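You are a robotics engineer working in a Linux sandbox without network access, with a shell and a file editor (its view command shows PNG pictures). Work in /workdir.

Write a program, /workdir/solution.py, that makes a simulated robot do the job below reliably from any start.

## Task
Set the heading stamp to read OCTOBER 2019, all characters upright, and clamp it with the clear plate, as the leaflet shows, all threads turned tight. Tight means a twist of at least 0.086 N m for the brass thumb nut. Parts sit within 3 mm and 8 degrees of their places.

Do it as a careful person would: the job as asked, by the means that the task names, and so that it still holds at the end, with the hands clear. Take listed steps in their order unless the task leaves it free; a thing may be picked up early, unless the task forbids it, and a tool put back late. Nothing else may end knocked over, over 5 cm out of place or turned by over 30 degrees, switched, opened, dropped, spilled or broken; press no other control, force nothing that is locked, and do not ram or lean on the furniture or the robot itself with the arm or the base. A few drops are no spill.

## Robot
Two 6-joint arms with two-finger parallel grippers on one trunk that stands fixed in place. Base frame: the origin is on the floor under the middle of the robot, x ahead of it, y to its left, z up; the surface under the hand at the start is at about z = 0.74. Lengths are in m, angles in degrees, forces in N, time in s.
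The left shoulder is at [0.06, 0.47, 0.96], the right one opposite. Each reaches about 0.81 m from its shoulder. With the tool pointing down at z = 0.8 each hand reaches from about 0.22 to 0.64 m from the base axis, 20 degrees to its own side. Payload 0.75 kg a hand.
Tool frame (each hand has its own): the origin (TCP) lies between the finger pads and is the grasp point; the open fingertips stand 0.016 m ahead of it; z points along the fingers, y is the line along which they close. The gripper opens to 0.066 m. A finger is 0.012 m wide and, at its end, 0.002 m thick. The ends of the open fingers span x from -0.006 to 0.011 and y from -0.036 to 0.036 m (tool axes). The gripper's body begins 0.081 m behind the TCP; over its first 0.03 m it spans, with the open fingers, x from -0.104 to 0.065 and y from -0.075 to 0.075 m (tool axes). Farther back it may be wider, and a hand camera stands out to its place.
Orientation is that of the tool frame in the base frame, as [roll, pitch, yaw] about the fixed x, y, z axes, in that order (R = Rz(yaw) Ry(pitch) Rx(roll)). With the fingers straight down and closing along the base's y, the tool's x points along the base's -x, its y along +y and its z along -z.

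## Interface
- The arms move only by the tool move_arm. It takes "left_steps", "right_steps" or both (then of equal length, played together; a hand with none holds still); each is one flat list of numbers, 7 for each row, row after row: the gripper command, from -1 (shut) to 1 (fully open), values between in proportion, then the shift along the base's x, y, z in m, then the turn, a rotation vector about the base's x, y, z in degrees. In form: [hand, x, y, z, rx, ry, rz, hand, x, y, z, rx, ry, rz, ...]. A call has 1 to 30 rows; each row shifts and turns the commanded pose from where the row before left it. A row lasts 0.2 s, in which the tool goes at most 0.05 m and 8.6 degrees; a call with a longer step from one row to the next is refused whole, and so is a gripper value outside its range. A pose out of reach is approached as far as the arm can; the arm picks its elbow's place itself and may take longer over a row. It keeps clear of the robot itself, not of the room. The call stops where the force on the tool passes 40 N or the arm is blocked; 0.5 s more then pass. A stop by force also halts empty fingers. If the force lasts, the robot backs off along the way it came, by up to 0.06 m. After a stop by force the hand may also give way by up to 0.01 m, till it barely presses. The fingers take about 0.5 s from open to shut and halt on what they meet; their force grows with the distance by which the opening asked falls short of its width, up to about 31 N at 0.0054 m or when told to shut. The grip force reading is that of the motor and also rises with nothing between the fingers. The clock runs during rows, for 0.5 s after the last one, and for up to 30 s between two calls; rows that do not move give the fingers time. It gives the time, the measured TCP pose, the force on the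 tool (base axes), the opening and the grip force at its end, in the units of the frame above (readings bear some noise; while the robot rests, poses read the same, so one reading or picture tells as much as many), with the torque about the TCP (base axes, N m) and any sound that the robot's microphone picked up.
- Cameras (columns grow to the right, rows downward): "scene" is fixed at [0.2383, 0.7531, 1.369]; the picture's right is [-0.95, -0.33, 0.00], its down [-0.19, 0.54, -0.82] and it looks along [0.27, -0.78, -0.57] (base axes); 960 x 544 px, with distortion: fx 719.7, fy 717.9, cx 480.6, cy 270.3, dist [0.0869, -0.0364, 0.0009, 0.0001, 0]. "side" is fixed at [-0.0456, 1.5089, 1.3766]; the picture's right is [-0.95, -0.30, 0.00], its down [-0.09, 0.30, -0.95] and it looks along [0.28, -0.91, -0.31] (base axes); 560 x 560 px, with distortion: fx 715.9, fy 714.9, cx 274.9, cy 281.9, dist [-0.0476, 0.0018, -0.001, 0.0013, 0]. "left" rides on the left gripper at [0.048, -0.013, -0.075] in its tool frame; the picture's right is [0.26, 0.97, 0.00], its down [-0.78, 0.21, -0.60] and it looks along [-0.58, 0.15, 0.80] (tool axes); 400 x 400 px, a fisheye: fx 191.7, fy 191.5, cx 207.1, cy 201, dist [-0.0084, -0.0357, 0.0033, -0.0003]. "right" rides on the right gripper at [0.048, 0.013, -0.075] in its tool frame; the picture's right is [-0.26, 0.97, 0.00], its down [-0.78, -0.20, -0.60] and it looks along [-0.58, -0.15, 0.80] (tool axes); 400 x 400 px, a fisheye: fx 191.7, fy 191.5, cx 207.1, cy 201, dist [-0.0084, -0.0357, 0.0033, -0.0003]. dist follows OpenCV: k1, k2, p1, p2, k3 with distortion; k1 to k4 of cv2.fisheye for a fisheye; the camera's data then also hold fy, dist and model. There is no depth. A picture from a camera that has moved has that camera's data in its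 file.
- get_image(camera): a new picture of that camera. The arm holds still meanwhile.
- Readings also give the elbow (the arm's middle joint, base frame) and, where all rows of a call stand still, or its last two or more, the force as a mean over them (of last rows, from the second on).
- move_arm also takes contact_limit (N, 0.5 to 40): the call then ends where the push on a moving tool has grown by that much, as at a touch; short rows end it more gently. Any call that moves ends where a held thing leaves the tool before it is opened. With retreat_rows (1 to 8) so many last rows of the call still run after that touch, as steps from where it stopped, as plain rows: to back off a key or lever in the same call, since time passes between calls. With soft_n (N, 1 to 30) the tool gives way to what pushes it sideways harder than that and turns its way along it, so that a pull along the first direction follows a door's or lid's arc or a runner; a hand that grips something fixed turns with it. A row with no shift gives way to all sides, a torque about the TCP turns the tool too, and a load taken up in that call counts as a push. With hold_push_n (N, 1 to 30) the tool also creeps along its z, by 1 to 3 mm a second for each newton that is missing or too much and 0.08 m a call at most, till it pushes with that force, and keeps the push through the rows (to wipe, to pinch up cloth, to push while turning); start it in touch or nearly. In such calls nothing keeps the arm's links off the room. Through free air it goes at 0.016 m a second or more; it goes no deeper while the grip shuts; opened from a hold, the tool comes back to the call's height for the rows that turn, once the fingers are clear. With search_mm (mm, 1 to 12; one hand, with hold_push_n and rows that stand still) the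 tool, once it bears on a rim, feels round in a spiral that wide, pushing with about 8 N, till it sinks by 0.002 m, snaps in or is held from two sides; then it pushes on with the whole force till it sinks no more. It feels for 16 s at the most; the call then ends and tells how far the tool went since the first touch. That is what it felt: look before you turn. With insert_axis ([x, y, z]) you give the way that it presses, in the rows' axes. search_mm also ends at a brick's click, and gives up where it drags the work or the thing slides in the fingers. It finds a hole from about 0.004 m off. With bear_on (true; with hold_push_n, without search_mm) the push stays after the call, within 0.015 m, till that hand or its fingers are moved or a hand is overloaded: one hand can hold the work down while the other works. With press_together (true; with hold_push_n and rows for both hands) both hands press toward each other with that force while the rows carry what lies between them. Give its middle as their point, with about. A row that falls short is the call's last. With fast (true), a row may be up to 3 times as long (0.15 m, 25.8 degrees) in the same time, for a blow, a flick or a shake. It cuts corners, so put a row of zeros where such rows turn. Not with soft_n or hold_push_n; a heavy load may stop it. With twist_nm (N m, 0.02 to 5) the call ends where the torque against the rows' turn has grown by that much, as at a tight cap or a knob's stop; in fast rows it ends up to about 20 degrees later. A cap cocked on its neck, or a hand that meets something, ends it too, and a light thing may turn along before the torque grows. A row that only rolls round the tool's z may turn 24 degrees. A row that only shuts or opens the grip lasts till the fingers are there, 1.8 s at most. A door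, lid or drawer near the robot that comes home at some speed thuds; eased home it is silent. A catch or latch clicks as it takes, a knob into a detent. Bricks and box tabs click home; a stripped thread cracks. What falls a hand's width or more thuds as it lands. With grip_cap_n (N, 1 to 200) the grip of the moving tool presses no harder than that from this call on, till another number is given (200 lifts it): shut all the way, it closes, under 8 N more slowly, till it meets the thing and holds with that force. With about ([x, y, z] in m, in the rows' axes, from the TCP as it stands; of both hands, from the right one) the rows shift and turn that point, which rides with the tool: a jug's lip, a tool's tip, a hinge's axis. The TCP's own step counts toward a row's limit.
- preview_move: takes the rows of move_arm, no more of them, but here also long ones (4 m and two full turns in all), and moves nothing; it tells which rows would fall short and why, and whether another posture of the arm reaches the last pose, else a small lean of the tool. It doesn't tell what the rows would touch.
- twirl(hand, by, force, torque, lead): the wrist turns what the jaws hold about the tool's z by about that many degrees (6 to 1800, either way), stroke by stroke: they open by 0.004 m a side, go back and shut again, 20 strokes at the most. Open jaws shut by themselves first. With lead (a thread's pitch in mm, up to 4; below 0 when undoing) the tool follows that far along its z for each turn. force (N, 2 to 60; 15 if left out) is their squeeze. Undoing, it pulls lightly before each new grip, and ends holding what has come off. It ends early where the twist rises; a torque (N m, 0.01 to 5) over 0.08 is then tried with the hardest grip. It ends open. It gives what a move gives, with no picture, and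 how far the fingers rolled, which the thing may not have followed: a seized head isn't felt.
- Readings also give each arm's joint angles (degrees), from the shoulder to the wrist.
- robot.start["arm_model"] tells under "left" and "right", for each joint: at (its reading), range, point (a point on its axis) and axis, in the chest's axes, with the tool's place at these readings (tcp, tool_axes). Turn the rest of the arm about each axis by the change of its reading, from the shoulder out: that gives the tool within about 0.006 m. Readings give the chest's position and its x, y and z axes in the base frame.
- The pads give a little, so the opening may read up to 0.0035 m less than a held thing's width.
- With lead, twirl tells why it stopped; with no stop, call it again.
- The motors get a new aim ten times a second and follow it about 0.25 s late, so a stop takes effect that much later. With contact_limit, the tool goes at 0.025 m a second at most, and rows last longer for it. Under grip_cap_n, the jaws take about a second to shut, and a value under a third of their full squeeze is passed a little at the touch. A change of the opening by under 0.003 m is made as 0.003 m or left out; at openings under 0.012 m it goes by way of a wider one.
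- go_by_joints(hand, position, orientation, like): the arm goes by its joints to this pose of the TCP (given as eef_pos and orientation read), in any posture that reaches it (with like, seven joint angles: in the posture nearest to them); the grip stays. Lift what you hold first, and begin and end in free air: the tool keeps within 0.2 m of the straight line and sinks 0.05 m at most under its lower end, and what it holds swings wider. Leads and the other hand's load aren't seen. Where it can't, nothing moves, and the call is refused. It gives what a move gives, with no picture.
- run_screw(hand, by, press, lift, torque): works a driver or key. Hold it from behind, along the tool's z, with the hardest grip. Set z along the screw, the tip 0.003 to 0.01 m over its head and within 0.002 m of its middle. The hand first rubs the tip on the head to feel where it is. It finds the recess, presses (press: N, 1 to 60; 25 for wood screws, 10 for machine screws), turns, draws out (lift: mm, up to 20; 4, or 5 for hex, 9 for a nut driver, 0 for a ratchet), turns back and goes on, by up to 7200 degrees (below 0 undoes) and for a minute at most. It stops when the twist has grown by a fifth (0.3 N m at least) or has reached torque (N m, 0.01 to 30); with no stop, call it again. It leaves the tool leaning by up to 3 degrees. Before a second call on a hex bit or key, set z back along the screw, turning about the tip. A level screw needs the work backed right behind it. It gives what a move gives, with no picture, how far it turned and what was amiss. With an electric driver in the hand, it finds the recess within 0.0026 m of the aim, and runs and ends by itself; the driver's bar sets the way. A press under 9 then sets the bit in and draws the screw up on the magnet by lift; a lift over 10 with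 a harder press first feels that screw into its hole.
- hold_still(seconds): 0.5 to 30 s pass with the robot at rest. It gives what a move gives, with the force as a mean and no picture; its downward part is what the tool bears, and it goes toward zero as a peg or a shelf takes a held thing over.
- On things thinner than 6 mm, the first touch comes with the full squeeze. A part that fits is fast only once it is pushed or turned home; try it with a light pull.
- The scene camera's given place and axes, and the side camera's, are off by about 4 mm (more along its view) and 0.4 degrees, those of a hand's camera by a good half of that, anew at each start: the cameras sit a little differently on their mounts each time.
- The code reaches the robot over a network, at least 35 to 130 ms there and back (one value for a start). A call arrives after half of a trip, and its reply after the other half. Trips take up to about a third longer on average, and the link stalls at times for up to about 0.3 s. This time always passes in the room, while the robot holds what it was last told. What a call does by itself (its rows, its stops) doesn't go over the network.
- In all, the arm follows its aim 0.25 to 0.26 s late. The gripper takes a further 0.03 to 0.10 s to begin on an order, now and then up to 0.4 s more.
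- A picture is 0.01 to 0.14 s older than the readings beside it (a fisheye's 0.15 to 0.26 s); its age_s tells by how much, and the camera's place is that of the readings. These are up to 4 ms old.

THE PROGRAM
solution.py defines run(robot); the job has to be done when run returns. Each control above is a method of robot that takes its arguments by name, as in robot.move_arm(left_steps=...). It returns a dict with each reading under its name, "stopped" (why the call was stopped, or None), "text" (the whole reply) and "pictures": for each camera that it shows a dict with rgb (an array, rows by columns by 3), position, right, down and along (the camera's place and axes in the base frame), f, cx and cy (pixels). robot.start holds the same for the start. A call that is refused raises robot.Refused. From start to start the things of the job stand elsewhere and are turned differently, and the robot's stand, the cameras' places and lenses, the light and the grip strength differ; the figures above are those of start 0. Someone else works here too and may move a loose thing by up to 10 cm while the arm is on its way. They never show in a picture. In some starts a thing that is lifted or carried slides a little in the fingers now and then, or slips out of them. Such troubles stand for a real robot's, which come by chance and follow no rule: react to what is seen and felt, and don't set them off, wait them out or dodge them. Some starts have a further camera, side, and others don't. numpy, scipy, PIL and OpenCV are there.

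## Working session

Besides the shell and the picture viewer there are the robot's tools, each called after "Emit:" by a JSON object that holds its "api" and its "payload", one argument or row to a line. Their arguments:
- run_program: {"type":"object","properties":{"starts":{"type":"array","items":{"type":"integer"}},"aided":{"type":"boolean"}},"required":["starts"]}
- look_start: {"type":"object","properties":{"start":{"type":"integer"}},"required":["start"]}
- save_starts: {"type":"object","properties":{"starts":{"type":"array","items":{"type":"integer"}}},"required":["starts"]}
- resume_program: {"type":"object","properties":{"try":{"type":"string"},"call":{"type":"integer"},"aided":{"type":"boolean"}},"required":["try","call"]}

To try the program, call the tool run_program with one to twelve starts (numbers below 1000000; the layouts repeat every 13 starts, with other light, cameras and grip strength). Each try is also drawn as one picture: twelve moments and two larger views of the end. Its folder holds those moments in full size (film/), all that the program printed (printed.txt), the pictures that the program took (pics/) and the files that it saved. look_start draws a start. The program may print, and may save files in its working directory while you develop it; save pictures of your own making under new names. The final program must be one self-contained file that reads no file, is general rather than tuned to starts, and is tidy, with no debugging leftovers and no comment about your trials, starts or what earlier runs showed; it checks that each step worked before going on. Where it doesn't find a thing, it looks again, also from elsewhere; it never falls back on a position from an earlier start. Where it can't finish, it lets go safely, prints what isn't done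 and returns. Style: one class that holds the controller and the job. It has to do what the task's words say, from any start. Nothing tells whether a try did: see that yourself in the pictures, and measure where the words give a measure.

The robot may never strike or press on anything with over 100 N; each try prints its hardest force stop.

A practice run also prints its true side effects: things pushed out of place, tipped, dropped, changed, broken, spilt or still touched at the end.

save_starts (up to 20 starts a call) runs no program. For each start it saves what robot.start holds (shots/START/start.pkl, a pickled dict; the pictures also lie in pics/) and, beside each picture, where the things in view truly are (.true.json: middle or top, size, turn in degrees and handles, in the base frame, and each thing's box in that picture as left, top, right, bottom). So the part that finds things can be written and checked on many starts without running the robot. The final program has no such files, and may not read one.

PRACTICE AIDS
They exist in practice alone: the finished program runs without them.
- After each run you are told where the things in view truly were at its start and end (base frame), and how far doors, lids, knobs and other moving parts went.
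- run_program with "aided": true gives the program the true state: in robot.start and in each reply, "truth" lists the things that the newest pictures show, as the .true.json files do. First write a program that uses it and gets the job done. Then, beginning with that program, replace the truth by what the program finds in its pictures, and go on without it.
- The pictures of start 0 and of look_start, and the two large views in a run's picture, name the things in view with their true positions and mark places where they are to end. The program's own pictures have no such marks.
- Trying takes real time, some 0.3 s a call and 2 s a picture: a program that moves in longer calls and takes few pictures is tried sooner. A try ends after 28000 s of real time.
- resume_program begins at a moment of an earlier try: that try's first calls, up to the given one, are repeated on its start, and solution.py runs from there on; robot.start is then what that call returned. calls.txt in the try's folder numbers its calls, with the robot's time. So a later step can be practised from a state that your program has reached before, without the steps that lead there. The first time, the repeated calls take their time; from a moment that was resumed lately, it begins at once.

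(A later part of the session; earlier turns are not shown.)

```bash
cd /workdir && ls && wc -l src/*.py && cat src/a_base.py src/b_sight.py
```

```text
ba1.py
ba2.py
ba3.py
ba4.py
ba5.py
ba_data.pkl
body.py
build.sh
cal.pkl
calls.py
cam.py
cams.pkl
e1.py
e2.py
e3.py
e4.py
e5.py
e6.py
ed.py
ev1.py
fit1.py
fit2.py
fit3.py
fr1.py
fr2.pkl
fr2.py
g1.py
g2.py
glyph_mean.pkl
kin.py
labels.pkl
last.py
lg.sh
load.py
loose.pkl
means.pkl
mounts.pkl
obs1.pkl
obs1.py
off.py
pics
plot.py
resume.sh
runs
shots
show.py
solution.py
src
st.py
start0
t.py
t1.py
t10.py
t11.py
t12.py
t13.py
t14.py
t15.py
t16.py
t17.py
t18.py
t19.py
t2.py
t3.py
t4.py
t5.py
t6.py
t7.py
t8.py
t9.py
view
   182 src/a_base.py
   228 src/b_sight.py
   272 src/c_find.py
    72 src/d_calibrate.py
    43 src/dev_collect.py
    71 src/e_hand.py
   222 src/m_motion.py
   262 src/n_world.py
   233 src/o_skills.py
   245 src/p_job.py
    28 src/x_glide.py
    13 src/x_lift.py
    28 src/x_map.py
    17 src/x_nut.py
    42 src/x_plate.py
    16 src/x_roll.py
    46 src/z_dev.py
  2020 total
"""Sets the heading stamp to OCTOBER 2019 and clamps it with the clear plate."""
import functools
import itertools
from types import SimpleNamespace

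import cv2
import numpy as np
from scipy import ndimage, optimize
from scipy.spatial.transform import Rotation

deg = np.radians
UP = np.array([0.0, 0.0, 1.0])
HANDS = ("left", "right")

# The arms (m, rad).
UPPER_ARM = np.array([0.05955, 0.0, 0.3])
FOREARM, WRIST_TO_TCP = 0.3, 0.1997
FLANGE = np.array([[0.0, 0, 1], [0, 1, 0], [-1, 0, 0]])
JOINT_LOW = deg([-100, -100, -85, -100, 12, -170])
JOINT_HIGH = deg([100, 68, 85, 100, 120, 170])
WRIST_REACH = 0.592  # farther out, the elbow's friction reads as a large force
SLIDING_LEAD = deg([0.03, 0.68, 0.42, 0.12, 0.15, 0.10])  # how far a joint trails its aim
STICKING_LEAD = deg([0.45, 1.25, 0.95, 0.60, 0.70, 0.55])
FULL_OPENING = 0.066
TIP_X, TIP_Z = 0.0037, 0.016  # the middle of a finger's end in the tool's axes
TABLE = 0.74


# ---------------------------------------------------------------- geometry

def spin(vector):
    return Rotation.from_rotvec(vector).as_matrix()


def spin_of(matrix):
    return Rotation.from_matrix(matrix).as_rotvec()


def about(axis, angle):
    """Rotation about the x (0), y (1) or z (2) axis."""
    i, j = (axis + 1) % 3, (axis + 2) % 3
    matrix = np.eye(3)
    matrix[i, i] = matrix[j, j] = np.cos(angle)
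    matrix[j, i] = np.sin(angle)
    matrix[i, j] = -matrix[j, i]
    return matrix


def pose(position, rotation=None):
    matrix = np.eye(4)
    matrix[:3, 3] = position
    if rotation is not None:
        matrix[:3, :3] = rotation
    return matrix


def nudge(six):
    """The pose of a shift and a rotation vector."""
    return pose(six[:3], spin(six[3:]))


def standing(xy, yaw=0.0, z=TABLE):
    return pose([xy[0], xy[1], z], about(2, yaw))


def inverse(matrix):
    return pose(-matrix[:3, :3].T @ matrix[:3, 3], matrix[:3, :3].T)


def apply(matrix, points):
    return np.asarray(points, float) @ matrix[:3, :3].T + matrix[:3, 3]


def shifted(matrix, shift):
    return pose(matrix[:3, 3] + shift, matrix[:3, :3])


def yaw_of(matrix):
    return np.arctan2(matrix[1, 0] - matrix[0, 1], matrix[0, 0] + matrix[1, 1])


def wrap(angle, period=2 * np.pi):
    return (angle + period / 2) % period - period / 2


def bearing(vector):
    return np.arctan2(vector[1], vector[0])


def norm(vector):
    return np.linalg.norm(vector, axis=-1)


def unit(vector):
    return vector / (norm(vector)[..., None] + 1e-12)


def pointing(heading, lean=0.0):
    """Fingers down, leaning toward the heading; the hand camera is on the side away from it."""
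    return about(2, heading) @ about(1, -lean) @ np.diag([-1.0, 1, -1])


def forward(shoulder, q):
    """The tool's pose at these joint angles."""
    upper = about(2, q[0]) @ about(1, q[1])
    fore = upper @ about(1, q[2])
    hand = fore @ about(0, q[3]) @ about(1, q[4]) @ about(0, q[5])
    tcp = shoulder + upper @ UPPER_ARM + fore[:, 0] * FOREARM + hand[:, 0] * WRIST_TO_TCP
    return pose(tcp, hand @ FLANGE)


def backward(shoulder, tool):
    """The joint angles for a tool pose (elbow up), and the wrist's distance from the shoulder."""
    wrist = tool[:3, 3] - tool[:3, 2] * WRIST_TO_TCP - shoulder
    out, distance, upper = np.hypot(*wrist[:2]), norm(wrist), norm(UPPER_ARM)
    cosine = (upper ** 2 + distance ** 2 - FOREARM ** 2) / (2 * upper * distance)
    rise = np.arctan2(wrist[2], out) + np.arccos(np.clip(cosine, -1, 1))
    fall = np.arctan2(upper * np.sin(rise) - wrist[2], out - upper * np.cos(rise))
    q0, q1 = bearing(wrist), np.arctan2(UPPER_ARM[2], UPPER_ARM[0]) - rise
    m = (about(2, q0) @ about(1, fall)).T @ tool[:3, :3] @ FLANGE.T
    q = [q0, q1, fall - q1, np.arctan2(m[1, 0], -m[2, 0]), np.arccos(np.clip(m[0, 0], -1, 1)),
         np.arctan2(m[0, 1], m[0, 2])]
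    return np.array(q), distance


# ---------------------------------------------------------------- cameras

def make_view(picture):
    axes = np.array([picture["right"], picture["down"], picture["along"]], float).T
    return SimpleNamespace(
        rgb=np.asarray(picture["rgb"], np.float32)[..., :3],
        pose=pose(picture["position"], Rotation.from_matrix(axes).as_matrix()),
        focal=np.array([picture["f"], picture.get("fy", picture["f"])]),
        centre=np.array([picture["cx"], picture["cy"]]),
        dist=np.r_[picture.get("dist", []), np.zeros(5)][:5],
        fisheye=picture.get("model") == "fisheye",
        clear=np.ones(np.shape(picture["rgb"])[:2], np.uint8))


def project(view, points):
    """The pixels at which points, given in the camera's axes, show."""
    x, y, z = np.moveaxis(np.asarray(points), -1, 0)
    k = view.dist
    if view.fisheye:
        radius = np.hypot(x, y) + 1e-12
        angle = np.minimum(np.arctan2(radius, z), 1.5)
        a2 = angle * angle
        scale = angle * (1 + a2 * (k[0] + a2 * (k[1] + a2 * (k[2] + a2 * k[3])))) / radius
        x, y = x * scale, y * scale
    else:
        x, y = x / np.maximum(z, 1e-3), y / np.maximum(z, 1e-3)
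        r2 = np.minimum(x * x + y * y, 1.6)
        scale = 1 + r2 * (k[0] + r2 * (k[1] + r2 * k[4]))
        x, y = (x * scale + 2 * k[2] * x * y + k[3] * (r2 + 2 * x * x),
                y * scale + 2 * k[3] * x * y + k[2] * (r2 + 2 * y * y))
    return np.stack([x, y], -1) * view.focal + view.centre


def rays(view, pixels):
    """Unit directions through pixels, in the camera's axes."""
    flat = ((np.asarray(pixels, float) - view.centre) / view.focal).reshape(-1, 1, 2)
    if view.fisheye:
        flat = cv2.fisheye.undistortPoints(flat, np.eye(3), view.dist[:4])
    else:
        flat = cv2.undistortPoints(flat, np.eye(3), view.dist)
    directions = unit(np.c_[flat.reshape(-1, 2), np.ones(len(flat))])
    return directions.reshape(np.shape(pixels)[:-1] + (3,))


def on_level(camera, directions, z):
    """Where rays from a camera meet the level z."""
    directions = directions @ camera[:3, :3].T
    return camera[:3, 3] + directions * ((z - camera[2, 3]) / np.minimum(directions[..., 2], -1e-3))[..., None]


def sample(image, pixels, mode=cv2.INTER_LINEAR):
    """Image values at a list or a grid of pixels."""
    grid = np.asarray(pixels, np.float32)
    if grid.ndim == 2:
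        return cv2.remap(image, grid[None], None, mode)[0]
    return cv2.remap(image, grid, None, mode)



# ---------------------------------------------------------------- colours

def flat_grid(half_x, half_y, step):
    """Points of a plane, laid out as a picture with x to the right and y up."""
    xs, ys = (np.arange(-round(half / step), round(half / step) + 1) * step for half in (half_x, half_y))
    x, y = np.meshgrid(xs, -ys)
    return np.stack([x, y, 0 * x], -1)


def tints(rgb):
    """Redness and blueness against green, which light and shade leave much alone."""
    logs = np.log(np.maximum(rgb, 0) + 6)
    return np.stack([logs[..., 0] - logs[..., 1], logs[..., 2] - logs[..., 1]], -1)


def is_teal(rgb):
    return (rgb[..., 1] - rgb[..., 0]) / (rgb[..., 1] + rgb[..., 0] + 12) > 0.08


def blur(image, sigma):
    return cv2.GaussianBlur(np.asarray(image, np.float32), (0, 0), sigma)


def peaks(score, least, apart):
    """Rows and columns of local maxima, the best first."""
    top = (score == ndimage.maximum_filter(score, apart)) & (score > least)
    return sorted(zip(*np.nonzero(top)), key=lambda cell: -score[cell])


# ---------------------------------------------------------------- labels

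def oval(x, y, wide, high, start=0, end=360):
    return [(x + wide * np.cos(a), y + high * np.sin(a)) for a in deg(np.linspace(start, end, 17))]


GLYPHS = {  # middle lines of the strokes, in mm
    "O": [oval(0, 0.3, 3.4, 4.1)],
    "C": [oval(0.2, 0.3, 3.2, 4.1, 35, 325)],
    "T": [[(-3.2, 4.3), (3.2, 4.3)], [(0, 4.2), (0, -3.8)]],
    "B": [oval(0.4, 2.4, 2, 1.9, 90, -90) + [(-2.4, 0.5)],
          oval(0.9, -1.7, 1.9, 2, 90, -90) + [(-2.5, -3.7), (-2.5, 4.3), (0.5, 4.3)]],
    "E": [[(2.8, 4.3), (-2.3, 4.3), (-2.3, -3.6), (3, -3.6)], [(-2.2, 0.4), (2.4, 0.4)]],
    "R": [[(-2.4, -3.8), (-2.4, 4.3)] + oval(0.7, 2.1, 2.1, 2.2, 90, -90) + [(-2.4, 0)], [(0.7, 0), (2.7, -3.9)]],
    "N": [[(-2.6, -3.8), (-2.3, 4.6), (2.5, -4), (2.7, 4.5)]],
    "V": [[(-3, 4.4), (0, -4.1), (3, 4.4)]],
    "M": [[(-3, -3.8), (-2.5, 4.8), (0, -3.5), (2.5, 4.8), (3, -3.8)]],
    "2": [oval(0, 2.3, 2.2, 2, 170, -45) + [(-1.7, -2.3), (-2.4, -3.7), (2.4, -3.7)]],
    "0": [oval(0, 0.4, 2, 4.2)],
    "1": [[(-1.3, 3.2), (0.3, 4.5), (0.2, -3.7)], [(-1.5, -3.7), (1.9, -3.7)]],
    "9": [oval(0, 2, 2.2, 2.4), oval(-0.2, 0.1, 2.5, 3.8, 30, -135), [(-3.5, -6.2), (3.5, -6.2)]],
    "8": [oval(0, 2.5, 2.1, 2), oval(0, -1.6, 2.3, 2.2)],
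    "3": [oval(-0.2, 2.5, 2.1, 1.9, 165, -95), oval(-0.1, -1.6, 2.3, 2.1, 90, -165)],
}
LABEL_GRID = flat_grid(0.009, 0.009, 0.0005)
LABEL_RIM = np.abs(LABEL_GRID).max(-1)


@functools.lru_cache(None)
def label_picture(glyph, softness):
    """Paper and ink of a label on LABEL_GRID, blurred by so many tenths of a mm."""
    fine = flat_grid(0.012, 0.012, 0.0001)
    ink = np.zeros(fine.shape[:2], np.uint8)
    for stroke in GLYPHS[glyph]:
        underline = stroke[0][1] < -5
        cv2.polylines(ink, [np.int32(np.array(stroke) * [80, -80] + 960)], False, 1, 6 if underline else 12, shift=3)
    paper = np.abs(fine).max(-1) < 0.00745
    return tuple(blur(layer, softness)[30:211:5, 30:211:5] for layer in (paper, ink))


def likeness(a, b):
    return float(unit(a - a.mean()) @ unit(b - b.mean()))


def softness_at(view, point):
    return int(np.clip(0.9e4 * norm(point) / view.focal[0], 4, 16))


def fit_label(view, glyph, label):
    """Refines a label's pose in the camera's axes; a change of size counts as one of distance."""
    paper, ink = label_picture(glyph, softness_at(view, label[:3, 3]))
    basis = np.stack([np.ones(paper.size), paper.ravel(), ink.ravel()], 1)
    inner, label = LABEL_RIM.ravel() < 0.0066, label.copy()
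    x, y = LABEL_GRID[..., 0].ravel(), LABEL_GRID[..., 1].ravel()
    for _ in range(8):
        rgb = sample(view.rgb, project(view, apply(label, LABEL_GRID)), cv2.INTER_CUBIC).reshape(-1, 3)
        seen = np.where(inner, 1.0, 0.6)
        gains = np.linalg.lstsq(basis * seen[:, None], rgb[:, 2] * seen, rcond=None)[0]
        model = basis @ gains
        down, right = (slope.ravel() / 0.0005 for slope in np.gradient(model.reshape(paper.shape)))
        slopes = np.stack([right, -down, -down * x - right * y, right * x - down * y], 1)
        step = np.linalg.lstsq(np.c_[slopes, basis] * seen[:, None], (model - rgb[:, 2]) * seen, rcond=None)[0]
        step = np.clip(step[:4], -np.array([0.001, 0.001, 0.1, 0.05]), [0.001, 0.001, 0.1, 0.05])
        label = label @ pose([step[0], step[1], 0], about(2, step[2]))
        label[:3, 3] /= 1 + step[3]
        if norm(step[:2]) < 2e-5 and norm(step[2:]) < 0.003:
            break
    return SimpleNamespace(glyph=glyph, pose=label, whole=likeness(rgb[:, 2], model),
                           score=likeness(rgb[inner].sum(1), -ink.ravel()[inner]))


def read_label(view, guess, glyphs=tuple(GLYPHS)):
    """Readings of the label near a pose in the camera's axes, the likeliest first."""
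    softness = softness_at(view, guess[:3, 3])
    paper, ink = label_picture("O", softness)
    plain = paper - blur(ink, 5)
    grid, found = flat_grid(0.014, 0.014, 0.0005), []
    for angle in deg(np.arange(0, 90, 7.5)):
        turned = guess @ pose([0, 0, 0], about(2, angle))
        blue = sample(view.rgb, project(view, apply(turned, grid)))[..., 2]
        _, best, _, (column, row) = cv2.minMaxLoc(cv2.matchTemplate(blue, plain, cv2.TM_CCOEFF_NORMED))
        found.append((best, turned @ pose(grid[row + 18, column + 18])))
    square = max(found, key=lambda item: item[0])[1]
    grid, found = flat_grid(0.008, 0.008, 0.0005), []
    for quarter in range(4):
        turned = square @ pose([0, 0, 0], about(2, quarter * np.pi / 2))
        grey = -sample(view.rgb, project(view, apply(turned, grid))).sum(-1)
        for glyph in glyphs:
            match = cv2.matchTemplate(grey, label_picture(glyph, softness)[1][6:-6, 6:-6], cv2.TM_CCOEFF_NORMED)
            _, best, _, (column, row) = cv2.minMaxLoc(match)
            found.append((best, glyph, turned @ pose(grid[row + 12, column + 12])))
    found.sort(key=lambda item: -item[0])
    readings = [fit_label(view, glyph, start) for best, glyph, start in found[:7] if best > max(0.5, found[0][0] - 0.2)]
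    return sorted(readings, key=lambda reading: -reading.score)


# ---------------------------------------------------------------- outlines

def rectangle(x, y, half_x, half_y, z, margin, step=0.003):
    """Points along the sides of a rectangle, each with its outward direction."""
    marks = []
    for axis, (along, across) in enumerate(((half_x, half_y), (half_y, half_x))):
        for t, side in itertools.product(np.linspace(margin - along, along - margin, int(2 * along / step)), (-1, 1)):
            point, out = np.roll([t, side * across], axis), np.roll([0, side], axis)
            marks.append([x + point[0], y + point[1], z, *out, 0, -out[1], out[0], 0])
    return np.array(marks, float)


def find_edges(view, place, marks, reach, strength):
    """Looks across each mark (point, outward, along) for the edge that strength(inside, outside) rates best."""
    points = apply(place, marks[:, :3])
    at = project(view, points)
    out, along = (project(view, points + 1e-4 * marks[:, k:k + 3] @ place[:3, :3].T) - at for k in (3, 6))
    along = unit(along)
    across = along[:, ::-1] * [1, -1]
    across *= np.where((across * out).sum(1) < 0, -1, 1)[:, None]
    offsets = np.arange(-reach - 2, reach + 2.01, 0.25)
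    line = at[:, None] + across[:, None] * offsets[:, None]
    profile = sum(sample(view.rgb, line + k * along[:, None], cv2.INTER_CUBIC) for k in (-1, 0, 1)) / 3
    rating = strength(profile[:, 2:-14], profile[:, 14:-2], profile[:, 10:-6] - profile[:, 6:-10])
    rows, best = np.arange(len(at)), np.clip(rating.argmax(1), 1, rating.shape[1] - 2)
    before, top, after = (rating[rows, best + k] for k in (-1, 0, 1))
    good = (top >= np.maximum(before, after)) & (np.minimum(before, after) > 0) & (top > 1)
    good &= sample(view.clear, line[:, ::8], cv2.INTER_NEAREST).all(1)
    offset = offsets[best + 8] + np.clip(0.125 * (before - after) / (before - 2 * top + after - 1e-6), -0.2, 0.2)
    return at + across * offset[:, None], across, good


def fit_outline(view, place, marks, strength, spread, reaches=(4, 2.5, 1.5)):
    """Refines a thing's pose in the camera's axes on its edges.

    spread tells how far each of its three shifts and three turns may be off at first.
    """
    six, spread = np.zeros(6), np.asarray(spread, float)
    for reach in reaches:
        edges, across, good = find_edges(view, place @ nudge(six), marks, reach, strength)

        def misses(change):
            return ((project(view, apply(place @ nudge(change), marks[:, :3])) - edges) * across).sum(1)

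        for scale in (reach / 2, reach / 4, reach / 5, reach / 5):
            miss = misses(six)
            slopes = np.stack([(misses(six + 1e-5 * axis) - miss) / 1e-5 for axis in np.eye(6)], 1)
            weights = good / (1 + (miss / scale) ** 2)
            firmness = slopes.T @ (slopes * weights[:, None]) + np.diag(spread ** -2)
            six = six - np.linalg.solve(firmness, slopes.T @ (weights * miss) + six / spread ** 2)
    hits = good & (np.abs(misses(six)) < 0.7)
    shown = sample(view.clear, edges, cv2.INTER_NEAREST) > 0
    return SimpleNamespace(pose=place @ nudge(six), hits=int(hits.sum()), score=hits.sum() / (shown.sum() + 3),
                           firmness=firmness, points=marks[hits, :3], edges=edges[hits], across=across[hits])


FRAME_HEIGHT, PITCH, ROW = 0.018, 0.02044, 0.0179
POCKETS = [((k - 3) * PITCH, ROW) for k in range(7)] + [((k - 1.5) * PITCH, -ROW) for k in range(4)]
FRAME_RIM = rectangle(0, 0, 0.098, 0.0329, FRAME_HEIGHT, 0.009, 0.004)
MOUTHS = [rectangle(x, y, 0.0088, 0.0088, FRAME_HEIGHT, 0.003, 0.004) * [1, 1, 1, -1, -1, 1, 1, 1, 1] for x, y in POCKETS]


def teal_edge(inside, outside, change):
    return norm(change) / 8 * is_teal(inside) * ((change[..., 1] < 0) | (change[..., 0] > change[..., 1] + 5))


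def finger_marks():
    """The outlines of the open fingers' ends as the hand camera sees them, in the tool's axes."""
    marks = []
    for side in (-1, 1):
        front, back = (np.array([TIP_X + x, side * FULL_OPENING / 2, TIP_Z]) for x in (0.0051, -0.0051))
        for start, along, out, steps in (
                (front, (0.21, 0.41 * side, -1), (1, side / 2, 0), np.arange(3, 35, 2)),
                (back, (-0.33, 0.08 * side, -1), (0, -side, 0), np.arange(4, 45, 3)),
                (front, (-1, 0, 0), (0, -side, 1), np.arange(2, 9))):
            marks += [np.r_[start + np.array(along) * step / 1000, out, along] for step in steps]
    return np.array(marks)


def dark_edge(inside, outside, change):
    return change.sum(-1) / 30 * (inside.max(-1) < 0.7 * outside.max(-1))


def hide(view, corners, margin=2):
    """Marks what a convex body, given by corners in the camera's axes, covers of the view."""
    shares = np.linspace(0, 1, 7)[:, None, None, None]
    points = corners[:, None] * shares + corners[None] * (1 - shares)
    hull = np.int32(np.round(cv2.convexHull(np.float32(project(view, points.reshape(-1, 3))))))
    cv2.fillConvexPoly(view.clear, hull, 0)
    cv2.polylines(view.clear, [hull], True, 0, 2 * margin - 1)


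def hide_hand(view, mount, width):
    """Marks the fingers, the gripper's body and the fisheye's dark corners."""
    rows, columns = np.indices(view.clear.shape)
    view.clear &= np.hypot(columns - view.centre[0], rows - view.centre[1]) < 1.0 * view.focal[0] + 5
    view.clear &= rows < view.centre[1] + 0.7 * view.focal[1]
    for side in (-1, 1):
        corners = np.array([[0.0094, 0, 0.016], [-0.001, 0, 0.016], [0.019, 0.018, -0.028], [-0.025, 0.004, -0.055],
                            [0.02, 0.04, -0.05], [-0.03, 0.04, -0.06]]) * [1, side, 1] + [0, side * width / 2, 0]
        hide(view, apply(inverse(mount), corners))
```

```bash
cd /workdir && cat src/c_find.py src/d_calibrate.py src/e_hand.py
```

```text
# ---------------------------------------------------------------- finding things

PEG_HALF, PEG_HEIGHT, RUBBER = 0.008, 0.033, 0.003
NUT_RADIUS, NUT_HEIGHT = 0.009, 0.014
KNOB_RADIUS, KNOB_HEIGHT, SHEET = 0.008, 0.026, 0.006
STUD_X, STUD_HEIGHT, LEDGE, RACK_HEIGHT, RACK_FLOOR = 0.085, 0.05, 0.002, 0.018, 0.008
BODIES = {  # boxes in each thing's own axes: at the middle of its top, for the frame of its foot
    "peg": [((-PEG_HALF, -PEG_HALF, -PEG_HEIGHT), (PEG_HALF, PEG_HALF, 0))],
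    "nut": [((-NUT_RADIUS, -NUT_RADIUS, -NUT_HEIGHT), (NUT_RADIUS, NUT_RADIUS, 0))],
    "plate": [((-KNOB_RADIUS, -KNOB_RADIUS, -KNOB_HEIGHT), (KNOB_RADIUS, KNOB_RADIUS, 0)),
              ((-0.095, -0.028, -KNOB_HEIGHT), (0.095, 0.028, SHEET - KNOB_HEIGHT))],
    "frame": [((-0.098, -0.033, 0), (0.098, 0.033, FRAME_HEIGHT))]
    + [((x - 0.003, -0.003, 0), (x + 0.003, 0.003, STUD_HEIGHT)) for x in (-STUD_X, STUD_X)],
}


class Thing(SimpleNamespace):
    __eq__, __hash__ = object.__eq__, object.__hash__


def make_thing(kind, place, boxes=None, **more):
    return Thing(kind=kind, pose=place, boxes=np.array(boxes or BODIES[kind], float),
                 **{"glyph": None, "sure": True, "sightings": [], "distance": 1.0, "shot": None, **more})


def corners_of(box):
    return np.array(list(itertools.product(*np.transpose(box))))


def distance_to(thing, points):
    """How far points are from a thing; below zero inside it."""
    local = apply(inverse(thing.pose), points)[..., None, :]
    gaps = np.maximum(thing.boxes[:, 0] - local, local - thing.boxes[:, 1])
    return (norm(np.maximum(gaps, 0)) + np.minimum(gaps.max(-1), 0)).min(-1)


def middle_of(thing):
    return apply(thing.pose, thing.boxes[0].mean(0))


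def is_lying(thing):
    return bool(thing.pose[2, 2] < 0.5)


def from_above(view, camera, z, step=0.001, distance=0.27):
    """The picture laid onto the level z: its points, colours, and where it shows them well."""
    points = flat_grid(0.22, 0.22, step) + [camera[0, 3], camera[1, 3], z]
    local = apply(inverse(camera), points)
    pixels = project(view, local)
    shown = (sample(view.clear, pixels, cv2.INTER_NEAREST) > 0) & (local[..., 2] > 0)
    shown &= norm(local) < min(distance, (camera[2, 3] - z) / 0.6)
    return points, sample(view.rgb, pixels), shown


def stands_out(values, shown, inner, outer):
    """By how much a spot of the inner size exceeds its surround, sizes in cells."""
    weights = shown.astype(np.float32)
    sums = [[cv2.boxFilter(np.float32(layer), -1, (size, size), normalize=False) for size in (inner, inner + 4, outer)]
            for layer in (values * weights, weights)]
    (spot, near, far), (spot_area, near_area, far_area) = sums
    return (spot / inner ** 2 - (far - near) / (far_area - near_area + 1)) * (spot_area > 0.95 * inner ** 2)


def find_labels(view, camera):
    """Readings of all labels on standing pegs, with poses in the camera's axes."""
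    points, rgb, shown = from_above(view, camera, TABLE + PEG_HEIGHT + 0.003)
    paper = cv2.morphologyEx(np.log(rgb[..., 2] + 6), cv2.MORPH_CLOSE, np.ones((5, 5)))
    found = []
    for cell in peaks(stands_out(paper, shown, 11, 27), 0.15, 15)[:30]:
        readings = read_label(view, inverse(camera) @ pose(points[cell]))
        if readings and readings[0].score > 0.75 and readings[0].whole > 0.75:
            place = readings[0].pose[:3, 3]
            if abs(apply(camera, place)[2] - points[cell][2]) < 0.02 and all(
                    norm(other[0].pose[:3, 3] - place) > 0.01 for other in found):
                found.append(readings)
    return found


def blob_rectangles(mask, points, least_area):
    """The pose and half sizes of the smallest rectangle round each large patch, its long side along x."""
    patches, count = ndimage.label(mask)
    cell, found = abs(points[0, 1, 0] - points[0, 0, 0]), []
    for patch in range(1, count + 1):
        inside = points[patches == patch]
        if len(inside) * cell ** 2 > least_area:
            middle, sizes, angle = cv2.minAreaRect(np.float32(inside[:, :2]))
            found.append((standing(middle, deg(angle + 90 * (sizes[0] < sizes[1]))), np.sort(sizes)[::-1] / 2))
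    return found


def tidied(mask, fill, trim):
    mask = cv2.morphologyEx(np.uint8(mask), cv2.MORPH_CLOSE, np.ones((fill, fill)))
    return cv2.morphologyEx(mask, cv2.MORPH_OPEN, cv2.getStructuringElement(cv2.MORPH_ELLIPSE, (trim, trim))) > 0


def find_furniture(sights):
    """The racks (dark wood) and the leaflet (paler than the table), from many views and their cameras."""
    points = flat_grid(0.35, 0.6, 0.003) + [0.55, -0.05, TABLE]
    votes = np.zeros((2, 2) + points.shape[:2])
    for (view, camera), (k, height) in itertools.product(sights, enumerate((RACK_HEIGHT, 0))):
        local = apply(inverse(camera), points + UP * height)
        pixels = project(view, local)
        rgb, shown = sample(view.rgb, pixels), sample(view.clear, pixels, cv2.INTER_NEAREST) * (norm(local) < 0.4)
        looks = np.dstack([tints(rgb), np.log(rgb[..., 1] + 6)])
        red, blue, light = np.moveaxis(looks - np.median(looks[(shown > 0) & (points[..., 0] < 0.66)], 0), -1, 0)
        weight = shown * ((camera[2, 3] - TABLE) / norm(local)) ** 4 * (1 if height else rgb[..., 1] < 250)
        like = (red - 0.15 * light > 0.25) & (light < -0.15) if height else (blue > 0.2) & ~is_teal(rgb)
        votes[k] += [weight * like, weight]
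    dark, pale = votes[:, 0] / (votes[:, 1] + 0.01)
    things = [make_thing("rack", place, [((*(-half - 0.001), 0), (*(half + 0.001), RACK_HEIGHT))])
              for place, half in blob_rectangles(tidied(dark > 0.3, 3, 13), points, 0.005)]
    patches, count = ndimage.label(tidied(pale > 0.5, 3, 13))
    sheet = patches == 1 + np.argmax([np.sum(patches == patch + 1) for patch in range(count)] or [0])
    rows = np.nonzero(sheet.any(1))[0]
    if len(rows) > 40:
        x, y = points[rows, sheet[rows].argmax(1), :2].T
        slope = np.median((x[20:] - x[:-20]) / (y[20:] - y[:-20]))
        edge = standing([np.percentile(x - slope * (y - y.mean()), 25), y.mean()], -np.arctan(slope))
        half = max(0.24, 0.45 - np.ptp(y) / 2)
        things.append(make_thing("leaflet", edge @ pose([0, 0, 0], about(1, deg(25))), [((0, -half, 0), (0.2, half, 0.31))]))
    return things


def fit_on_table(view, camera, place, marks, strength, spread, reaches):
    """Fits a thing that rests as place says but for a shift and a turn along the table; poses in the base frame."""
    along = np.abs(place[2, :3]) < 0.5
    spreads = np.r_[np.where(along, spread[0], 0.0003), np.where(along, 0.002, spread[1])]
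    fit = fit_outline(view, inverse(camera) @ place, marks, strength, spreads, reaches)
    found = camera @ fit.pose
    fit.pose = pose([*found[:2, 3], place[2, 3]], about(2, yaw_of(found @ inverse(place))) @ place[:3, :3])
    return fit


def fit_frame(view, camera, place):
    return fit_on_table(view, camera, place, np.vstack([FRAME_RIM] + MOUTHS), teal_edge, (0.01, 0.1), (5, 3, 2, 1.5))


def frame_guesses(view, camera):
    points, rgb, shown = from_above(view, camera, TABLE + FRAME_HEIGHT, 0.002, 0.33)
    return [place @ pose([shift, 0, 0], about(2, turn))
            for place, half in blob_rectangles(tidied(is_teal(rgb) & shown, 5, 1), points, 0.004)
            if 0.085 < half[0] < 0.112 and 0.027 < half[1] < 0.045 for turn in (0, np.pi) for shift in (0, -PITCH, PITCH)]


def cylinder(radius, height):
    ring = np.array([radius * about(2, angle)[:, 0] for angle in deg(np.arange(0, 360, 15))])
    return [np.vstack([ring, ring - UP * height]), ring]


SHAPES = {  # convex parts of even colour
    "nut": cylinder(0.0088, 0.0133),
    "plate": cylinder(0.0078, 0.0183),
    "peg": [corners_of(box) for box in (
        ((-PEG_HALF, -PEG_HALF, RUBBER - PEG_HEIGHT), (PEG_HALF, PEG_HALF, 0)),
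        ((-PEG_HALF, -PEG_HALF, RUBBER - PEG_HEIGHT), (-PEG_HALF, PEG_HALF, 0)),
        ((-0.007, -0.007, -PEG_HEIGHT), (0.007, 0.007, RUBBER - PEG_HEIGHT)),
        ((-0.0075, -0.0075, 0), (0.0075, 0.0075, 0)))],
}
PLATE_RIM = rectangle(0, 0, 0.095, 0.028, SHEET - KNOB_HEIGHT, 0.008)


def paint_shape(kind, place, eye, middle, half, step):
    """One layer for each part of a thing, as the eye sees it on a level grid round a middle."""
    parts = SHAPES[kind]
    canvas = np.zeros((4 * round(half / step) + 1,) * 2, np.uint8)
    for k in sorted(range(len(parts)), key=lambda k: -norm(apply(place, parts[k].mean(0)) - eye) * (k != 1)):
        flat = on_level(pose(eye), apply(place, parts[k]) - eye, middle[2]) - middle
        cells = np.round((flat[:, :2] * [1, -1] + half) / step * 32)
        cv2.fillConvexPoly(canvas, cv2.convexHull(np.int32(cells)), k + 1, shift=4)
    return [blur(canvas == k + 1, 0.007 * norm(middle - eye) / step)[::2, ::2] for k in range(len(parts))]


def match_shape(view, camera, kind, places, reach, step):
    """Shifts a thing along the table till its parts explain most of the picture's fine detail."""
    middle, eye = apply(places[0], SHAPES[kind][0].mean(0)), camera[:3, 3]
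    half, coarse = 0.028 if kind == "peg" else 0.02, 0.004 / step
    pixels = project(view, apply(inverse(camera), flat_grid(half + reach, half + reach, step) + middle))
    shown = np.float32(sample(view.clear, pixels, cv2.INTER_NEAREST))[..., None]
    rgb = sample(view.rgb, pixels)
    looks = np.dstack([tints(rgb), np.log(rgb[..., 1] + 6)]) * [1.5, 1, 0.6] * shown
    detail = np.float32((looks - blur(looks, coarse) / (blur(shown, coarse)[..., None] + 1e-6)) * shown)
    best = SimpleNamespace(gain=-1.0)
    for place in places:
        layers = np.array([layer - blur(layer, coarse) for layer in paint_shape(kind, place, eye, middle, half, step)])
        sums = np.array([[cv2.matchTemplate(channel, layer, cv2.TM_CCORR) for channel in cv2.split(detail)] for layer in layers])
        overlap = np.einsum("ixy,jxy->ij", layers, layers) + 1e-6 / step ** 2 * np.eye(len(layers))
        colours = np.einsum("ij,jcxy->icxy", np.linalg.inv(overlap), sums)
        gains = (colours * sums).sum((0, 1))
        fine = cv2.resize(gains, None, fx=3, fy=3, interpolation=cv2.INTER_CUBIC)
        _, gain, _, cell = cv2.minMaxLoc(fine)
        if gain > best.gain:
            column, row = np.array(cell) // 3
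            near = blur(np.abs(layers).sum(0) > 0.1, 1) > 0.1
            window = detail[row:row + len(near), column:column + len(near)]
            best = SimpleNamespace(
                gain=gain, score=gain / (np.sum(window[near] ** 2) + 1e-6), colours=colours[:, :, row, column] / [1.5, 1, 0.6],
                pose=shifted(place, [*((np.array(cell) - (len(fine) - 1) / 2) * step / 3 * [1, -1]), 0]),
                shown=shown[row:row + len(near), column:column + len(near)][near].mean())
    return best


def upright(kind, xy, yaw):
    return standing(xy, yaw, TABLE - BODIES[kind][0][0][2])


def lying(middle, heading):
    """The pose of a peg on its side whose label faces the heading."""
    return standing(middle, heading, TABLE + PEG_HALF) @ pose([0, 0, 0], about(1, np.pi / 2)) @ pose([0, 0, 0.015])


def fit_lying(view, camera, xy):
    fit = match_shape(view, camera, "peg", [lying(xy, heading) for heading in deg(np.arange(0, 360, 10))], 0.014, 0.001)
    headings = bearing(fit.pose[:3, 2]) + deg(np.arange(-8, 9, 2))
    return match_shape(view, camera, "peg", [lying(apply(fit.pose, [0, 0, -0.015]), heading) for heading in headings], 0.002, 0.0005)


def fit_round(view, camera, kind, place):
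    return match_shape(view, camera, kind, [match_shape(view, camera, kind, [place], 0.008, 0.001).pose], 0.002, 0.0005)


def fit_plate(view, camera, knob):
    """Turns the plate about its knob till its bluish sheet fits; gives the step of tint at its rim and the pose."""
    def step_at(yaw, gap):
        place = inverse(camera) @ knob @ pose([0, 0, 0], about(2, yaw))
        pixels = [project(view, apply(place, PLATE_RIM[:, :3] + side * gap * PLATE_RIM[:, 3:6])) for side in (-1, 1)]
        inside, outside = (tints(sample(view.rgb, at)) for at in pixels)
        shown = np.all([sample(view.clear, at, cv2.INTER_NEAREST) for at in pixels], 0)
        return np.clip((inside - outside) @ [-0.7, 1], -0.15, 0.15)[shown].sum() / (shown.sum() + 20)

    yaw = max(deg(np.arange(0, 180, 2)), key=lambda yaw: step_at(yaw, 0.003))
    near = yaw + deg(np.arange(-3, 3.1, 0.25))
    steps = np.array([step_at(yaw, 0.0015) + step_at(yaw, 0.0025) for yaw in near]) / 2
    return steps.max(), knob @ pose([0, 0, 0], about(2, np.average(near, weights=np.exp((steps - steps.max()) / 0.004))))


def without(view, camera, things):
    """The view with these things marked as not clear."""
    view = SimpleNamespace(**{**vars(view), "clear": view.clear.copy()})
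    for thing in things:
        for box in thing.boxes:
            corners = apply(inverse(camera) @ thing.pose, corners_of(box + [[-0.0025], [0.0025]]))
            if thing.kind != "leaflet" and norm(corners).min() < 0.35:
                hide(view, corners, 1)
    return view


def find_loose(view, camera, known):
    """Nuts, the plate and pegs on their sides, away from the known things."""
    view = without(view, camera, known)
    points, rgb, shown = from_above(view, camera, TABLE + 0.012)
    for thing in known:
        if thing.kind == "leaflet":
            shown &= apply(inverse(thing.pose), points)[..., 0] < -0.004
    brass, wood = stands_out(tints(rgb) @ [-0.5, -1], shown, 13, 35), stands_out(tints(rgb) @ [1, 0.15], shown, 13, 41)
    found = []
    for cell in peaks(brass, 0.22, 21)[:3]:
        fit = fit_round(view, camera, "nut", upright("nut", points[cell], 0))
        if fit.score > 0.55 and fit.shown > 0.8:
            found.append(make_thing("nut", fit.pose))
    for cell in peaks(wood, 0.045, 31)[:5]:
        if brass[cell] > 0.3 or any(distance_to(thing, points[cell]) < 0.01 for thing in found if thing.kind != "plate"):
            continue
        knob, peg = fit_round(view, camera, "plate", upright("plate", points[cell], 0)), fit_lying(view, camera, points[cell])
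        if knob.gain > 0.55 * peg.gain:
            step, place = fit_plate(view, camera, knob.pose)
            if knob.score > 0.35 and knob.shown > 0.8 and step > 0.025:
                found.append(make_thing("plate", place))
        elif peg.score > 0.48 and peg.shown > 0.8:
            found.append(make_thing("peg", peg.pose, sure=peg.colours[2, 0] > 0.24))
    return found


# ---------------------------------------------------------------- calibration

MODEL_SPREAD = np.r_[deg([0.8, 0.5, 0.5, 2.5, 2, 3]), 0.004, 0.0015, 0.0012, [0.0007] * 3, [deg(0.4)] * 3]


def tool_at(arm, q, model=None):
    """Where the tool truly is. An arm's model holds joint offsets, a shift of its base and one of its camera."""
    model = arm.model if model is None else model
    return forward(arm.shoulder + model[6:9], q + model[:6])


def mount_of(arm, model=None):
    return inverse(arm.fingers.pose @ nudge((arm.model if model is None else model)[9:]))


def calibrate(arms, tracks, levels, level_spread):
    """Fits the arms' models so that all sightings of each label agree; gives the labels' poses.

    A track lists (shot, pose in the camera's axes) for a label that has not moved; levels are their heights.
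    """
    shots = list({id(shot): shot for track in tracks for shot, _ in track}.values())
    number = {id(shot): k for k, shot in enumerate(shots)}
    label_of, shot_of = np.array([(k, number[id(shot)]) for k, track in enumerate(tracks) for shot, _ in track]).T
    seen = np.array([label for track in tracks for _, label in track])
    distance, size = norm(seen[:, :3, 3]), len(MODEL_SPREAD)
    stiffness = [np.linalg.cholesky(arm.fingers.firmness).T for arm in arms]

    def cameras(arm, model):
        mount = mount_of(arm, model)
        return np.array([tool_at(arm, shot.q, model) @ mount if shot.arm is arm else 0 * mount for shot in shots])

    def misses(camera, models, labels):
        camera, labels = camera[shot_of], labels[label_of]
        local = np.einsum("nji,nj->ni", camera[:, :3, :3], labels[:, :3] - camera[:, :3, 3])
        turned = camera[:, :3, :3] @ seen[:, :3, :3]
        yaw = np.arctan2(turned[:, 1, 0] - turned[:, 0, 1], turned[:, 0, 0] + turned[:, 1, 1])
        return np.c_[(unit(local) - unit(seen[:, :3, 3])) / 0.0015, np.log(norm(local) / distance) / 0.04,
                     wrap(yaw - labels[:, 3], np.pi / 2) / (0.2 * distance)].ravel()

    def priors(models, labels):
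        return np.r_[(models / MODEL_SPREAD).ravel(), (labels[:, 2] - levels) / level_spread,
                     np.ravel([rigid @ model[9:] for rigid, model in zip(stiffness, models)])]

    def split(x):
        return x[:size * len(arms)].reshape(-1, size), x[size * len(arms):].reshape(-1, 4)

    firsts = [tool_at(shot.arm, shot.q) @ mount_of(shot.arm) @ label for (shot, label), *_ in tracks]
    x = np.r_[np.ravel([arm.model for arm in arms]),
              np.ravel([[*first[:2, 3], level, yaw_of(first)] for first, level in zip(firsts, levels)])]
    for tolerance in (20, 5, 2, 2):
        known = [cameras(arm, model) for arm, model in zip(arms, split(x)[0])]

        def errors(change):
            models, labels = split(x + change)
            camera = sum(cameras(arm, model) if moved.any() else same
                         for arm, model, moved, same in zip(arms, models, split(change)[0], known))
            return np.r_[misses(camera, models, labels), priors(models, labels)]

        error, step = errors(0 * x), 0 * x
        slopes = np.array([errors(1e-6 * axis) - error for axis in np.eye(len(x))]).T / 1e-6
        weights = np.ones(len(error))
        for _ in range(6):
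            left = norm((error + slopes @ step)[:5 * len(seen)].reshape(-1, 5))
            weights[:5 * len(seen)] = np.repeat(1 / (1 + (left / tolerance) ** 2), 5)
            step = -np.linalg.solve(slopes.T @ (slopes * weights[:, None]) + np.eye(len(x)), slopes.T @ (weights * error))
        x = x + step
    models, labels = split(x)
    for arm, model in zip(arms, models):
        arm.model = model
    return [standing(label, label[3], label[2]) for label in labels]


# ---------------------------------------------------------------- the hand and its grips

CAMERA_AT = np.array([0.048, 0.0, -0.075])
PAD = np.array([0.003, 0.0, 0.011])  # the point between the pads where things are held


def box_points(box, step):
    """Points on the faces of a box."""
    axes = [np.linspace(low, high, int((high - low) / step) + 2) for low, high in np.transpose(box)]
    points = np.stack(np.meshgrid(*axes), -1).reshape(-1, 3)
    return points[np.any((points == box[0]) | (points == box[1]), 1)]


HAND_BODY = np.vstack([box_points(np.array(box), 0.016) for box in (
    ((-0.035, -0.078, -0.115), (0.035, 0.078, -0.055)), ((0.03, -0.04, -0.11), (0.068, 0.04, -0.072)),
    ((-0.128, -0.035, -0.14), (-0.03, 0.035, -0.088)), ((-0.045, -0.045, -0.24), (0.045, 0.045, -0.14)))])


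def hand_points(opening):
    back, across, out, side = np.meshgrid(np.r_[0:0.03:0.004, 0.035:0.07:0.008], np.linspace(0, 1, 4), (0, 1), (-1, 1))
    x = TIP_X - 0.0051 - 0.33 * back + across * (0.0102 + 0.54 * back)
    fingers = np.stack([x, side * (opening / 2 + out * (0.002 + 0.41 * back)), TIP_Z - back], -1)
    return np.vstack([fingers.reshape(-1, 3), HAND_BODY])


def grip_at(point, heading, lean, pad=PAD):
    """The tool's pose in a thing's axes when the pads hold it at this point."""
    axes = pointing(heading, lean)
    return pose(point - axes @ pad, axes)


def final_grips(kind):
    """The grips in which a thing is mounted: a nut from straight above, the others also with the hand leaning."""
    if kind == "nut":
        return [grip_at(-0.006 * UP, heading, 0, PAD * [0.2, 1, 1]) for heading in deg(np.arange(0, 360, 30))]
    depth, first = (0.011, np.pi / 2) if kind == "plate" else (0.008, 0)
    return [grip_at(-depth * UP, first + turn, lean) for turn in (0, np.pi) for lean in deg(np.arange(0, 37, 4))]


def carrying_grips(thing):
    """Grips, upright or leaning, in which a thing can be brought to another place on the table."""
    leans = deg(np.r_[-30:0:10, 0:56:5])
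    if is_lying(thing):
        return [grip_at([-0.0015, 0, -0.013], heading, deg(lean))
                for heading, lean in ((0, 55), (0, 50), (0, 45), (0, 90), (0, 105), (0, 120), (0, 75),
                                      (np.pi, -35), (np.pi, -40), (np.pi, -90), (np.pi, -75), (np.pi, -60), (np.pi, -45))]
    depth = {"peg": 0.011, "nut": 0.006, "plate": 0.009}[thing.kind]
    return [grip_at(-depth * UP, heading, lean) for heading in deg(np.arange(0, 360, 15)) for lean in leans]


def grip_width(kind, grip):
    return np.abs(grip[:3, 1]) @ np.ptp(BODIES["peg"][0], axis=0) if kind == "peg" else 2 * BODIES[kind][0][1][0]


def askew(kind, grip):
    """By what angle a grip misses a peg's faces."""
    return np.arccos(min(1, np.abs(grip[:3, 1]).max())) * (kind == "peg")


def lean_of(tool):
    return np.arccos(np.clip(-tool[2, 2], -1, 1))


def drawn_back(tool, distance):
    return tool @ pose([0, 0, -distance])


def raised(place, height):
    return shifted(place, height * UP)
```

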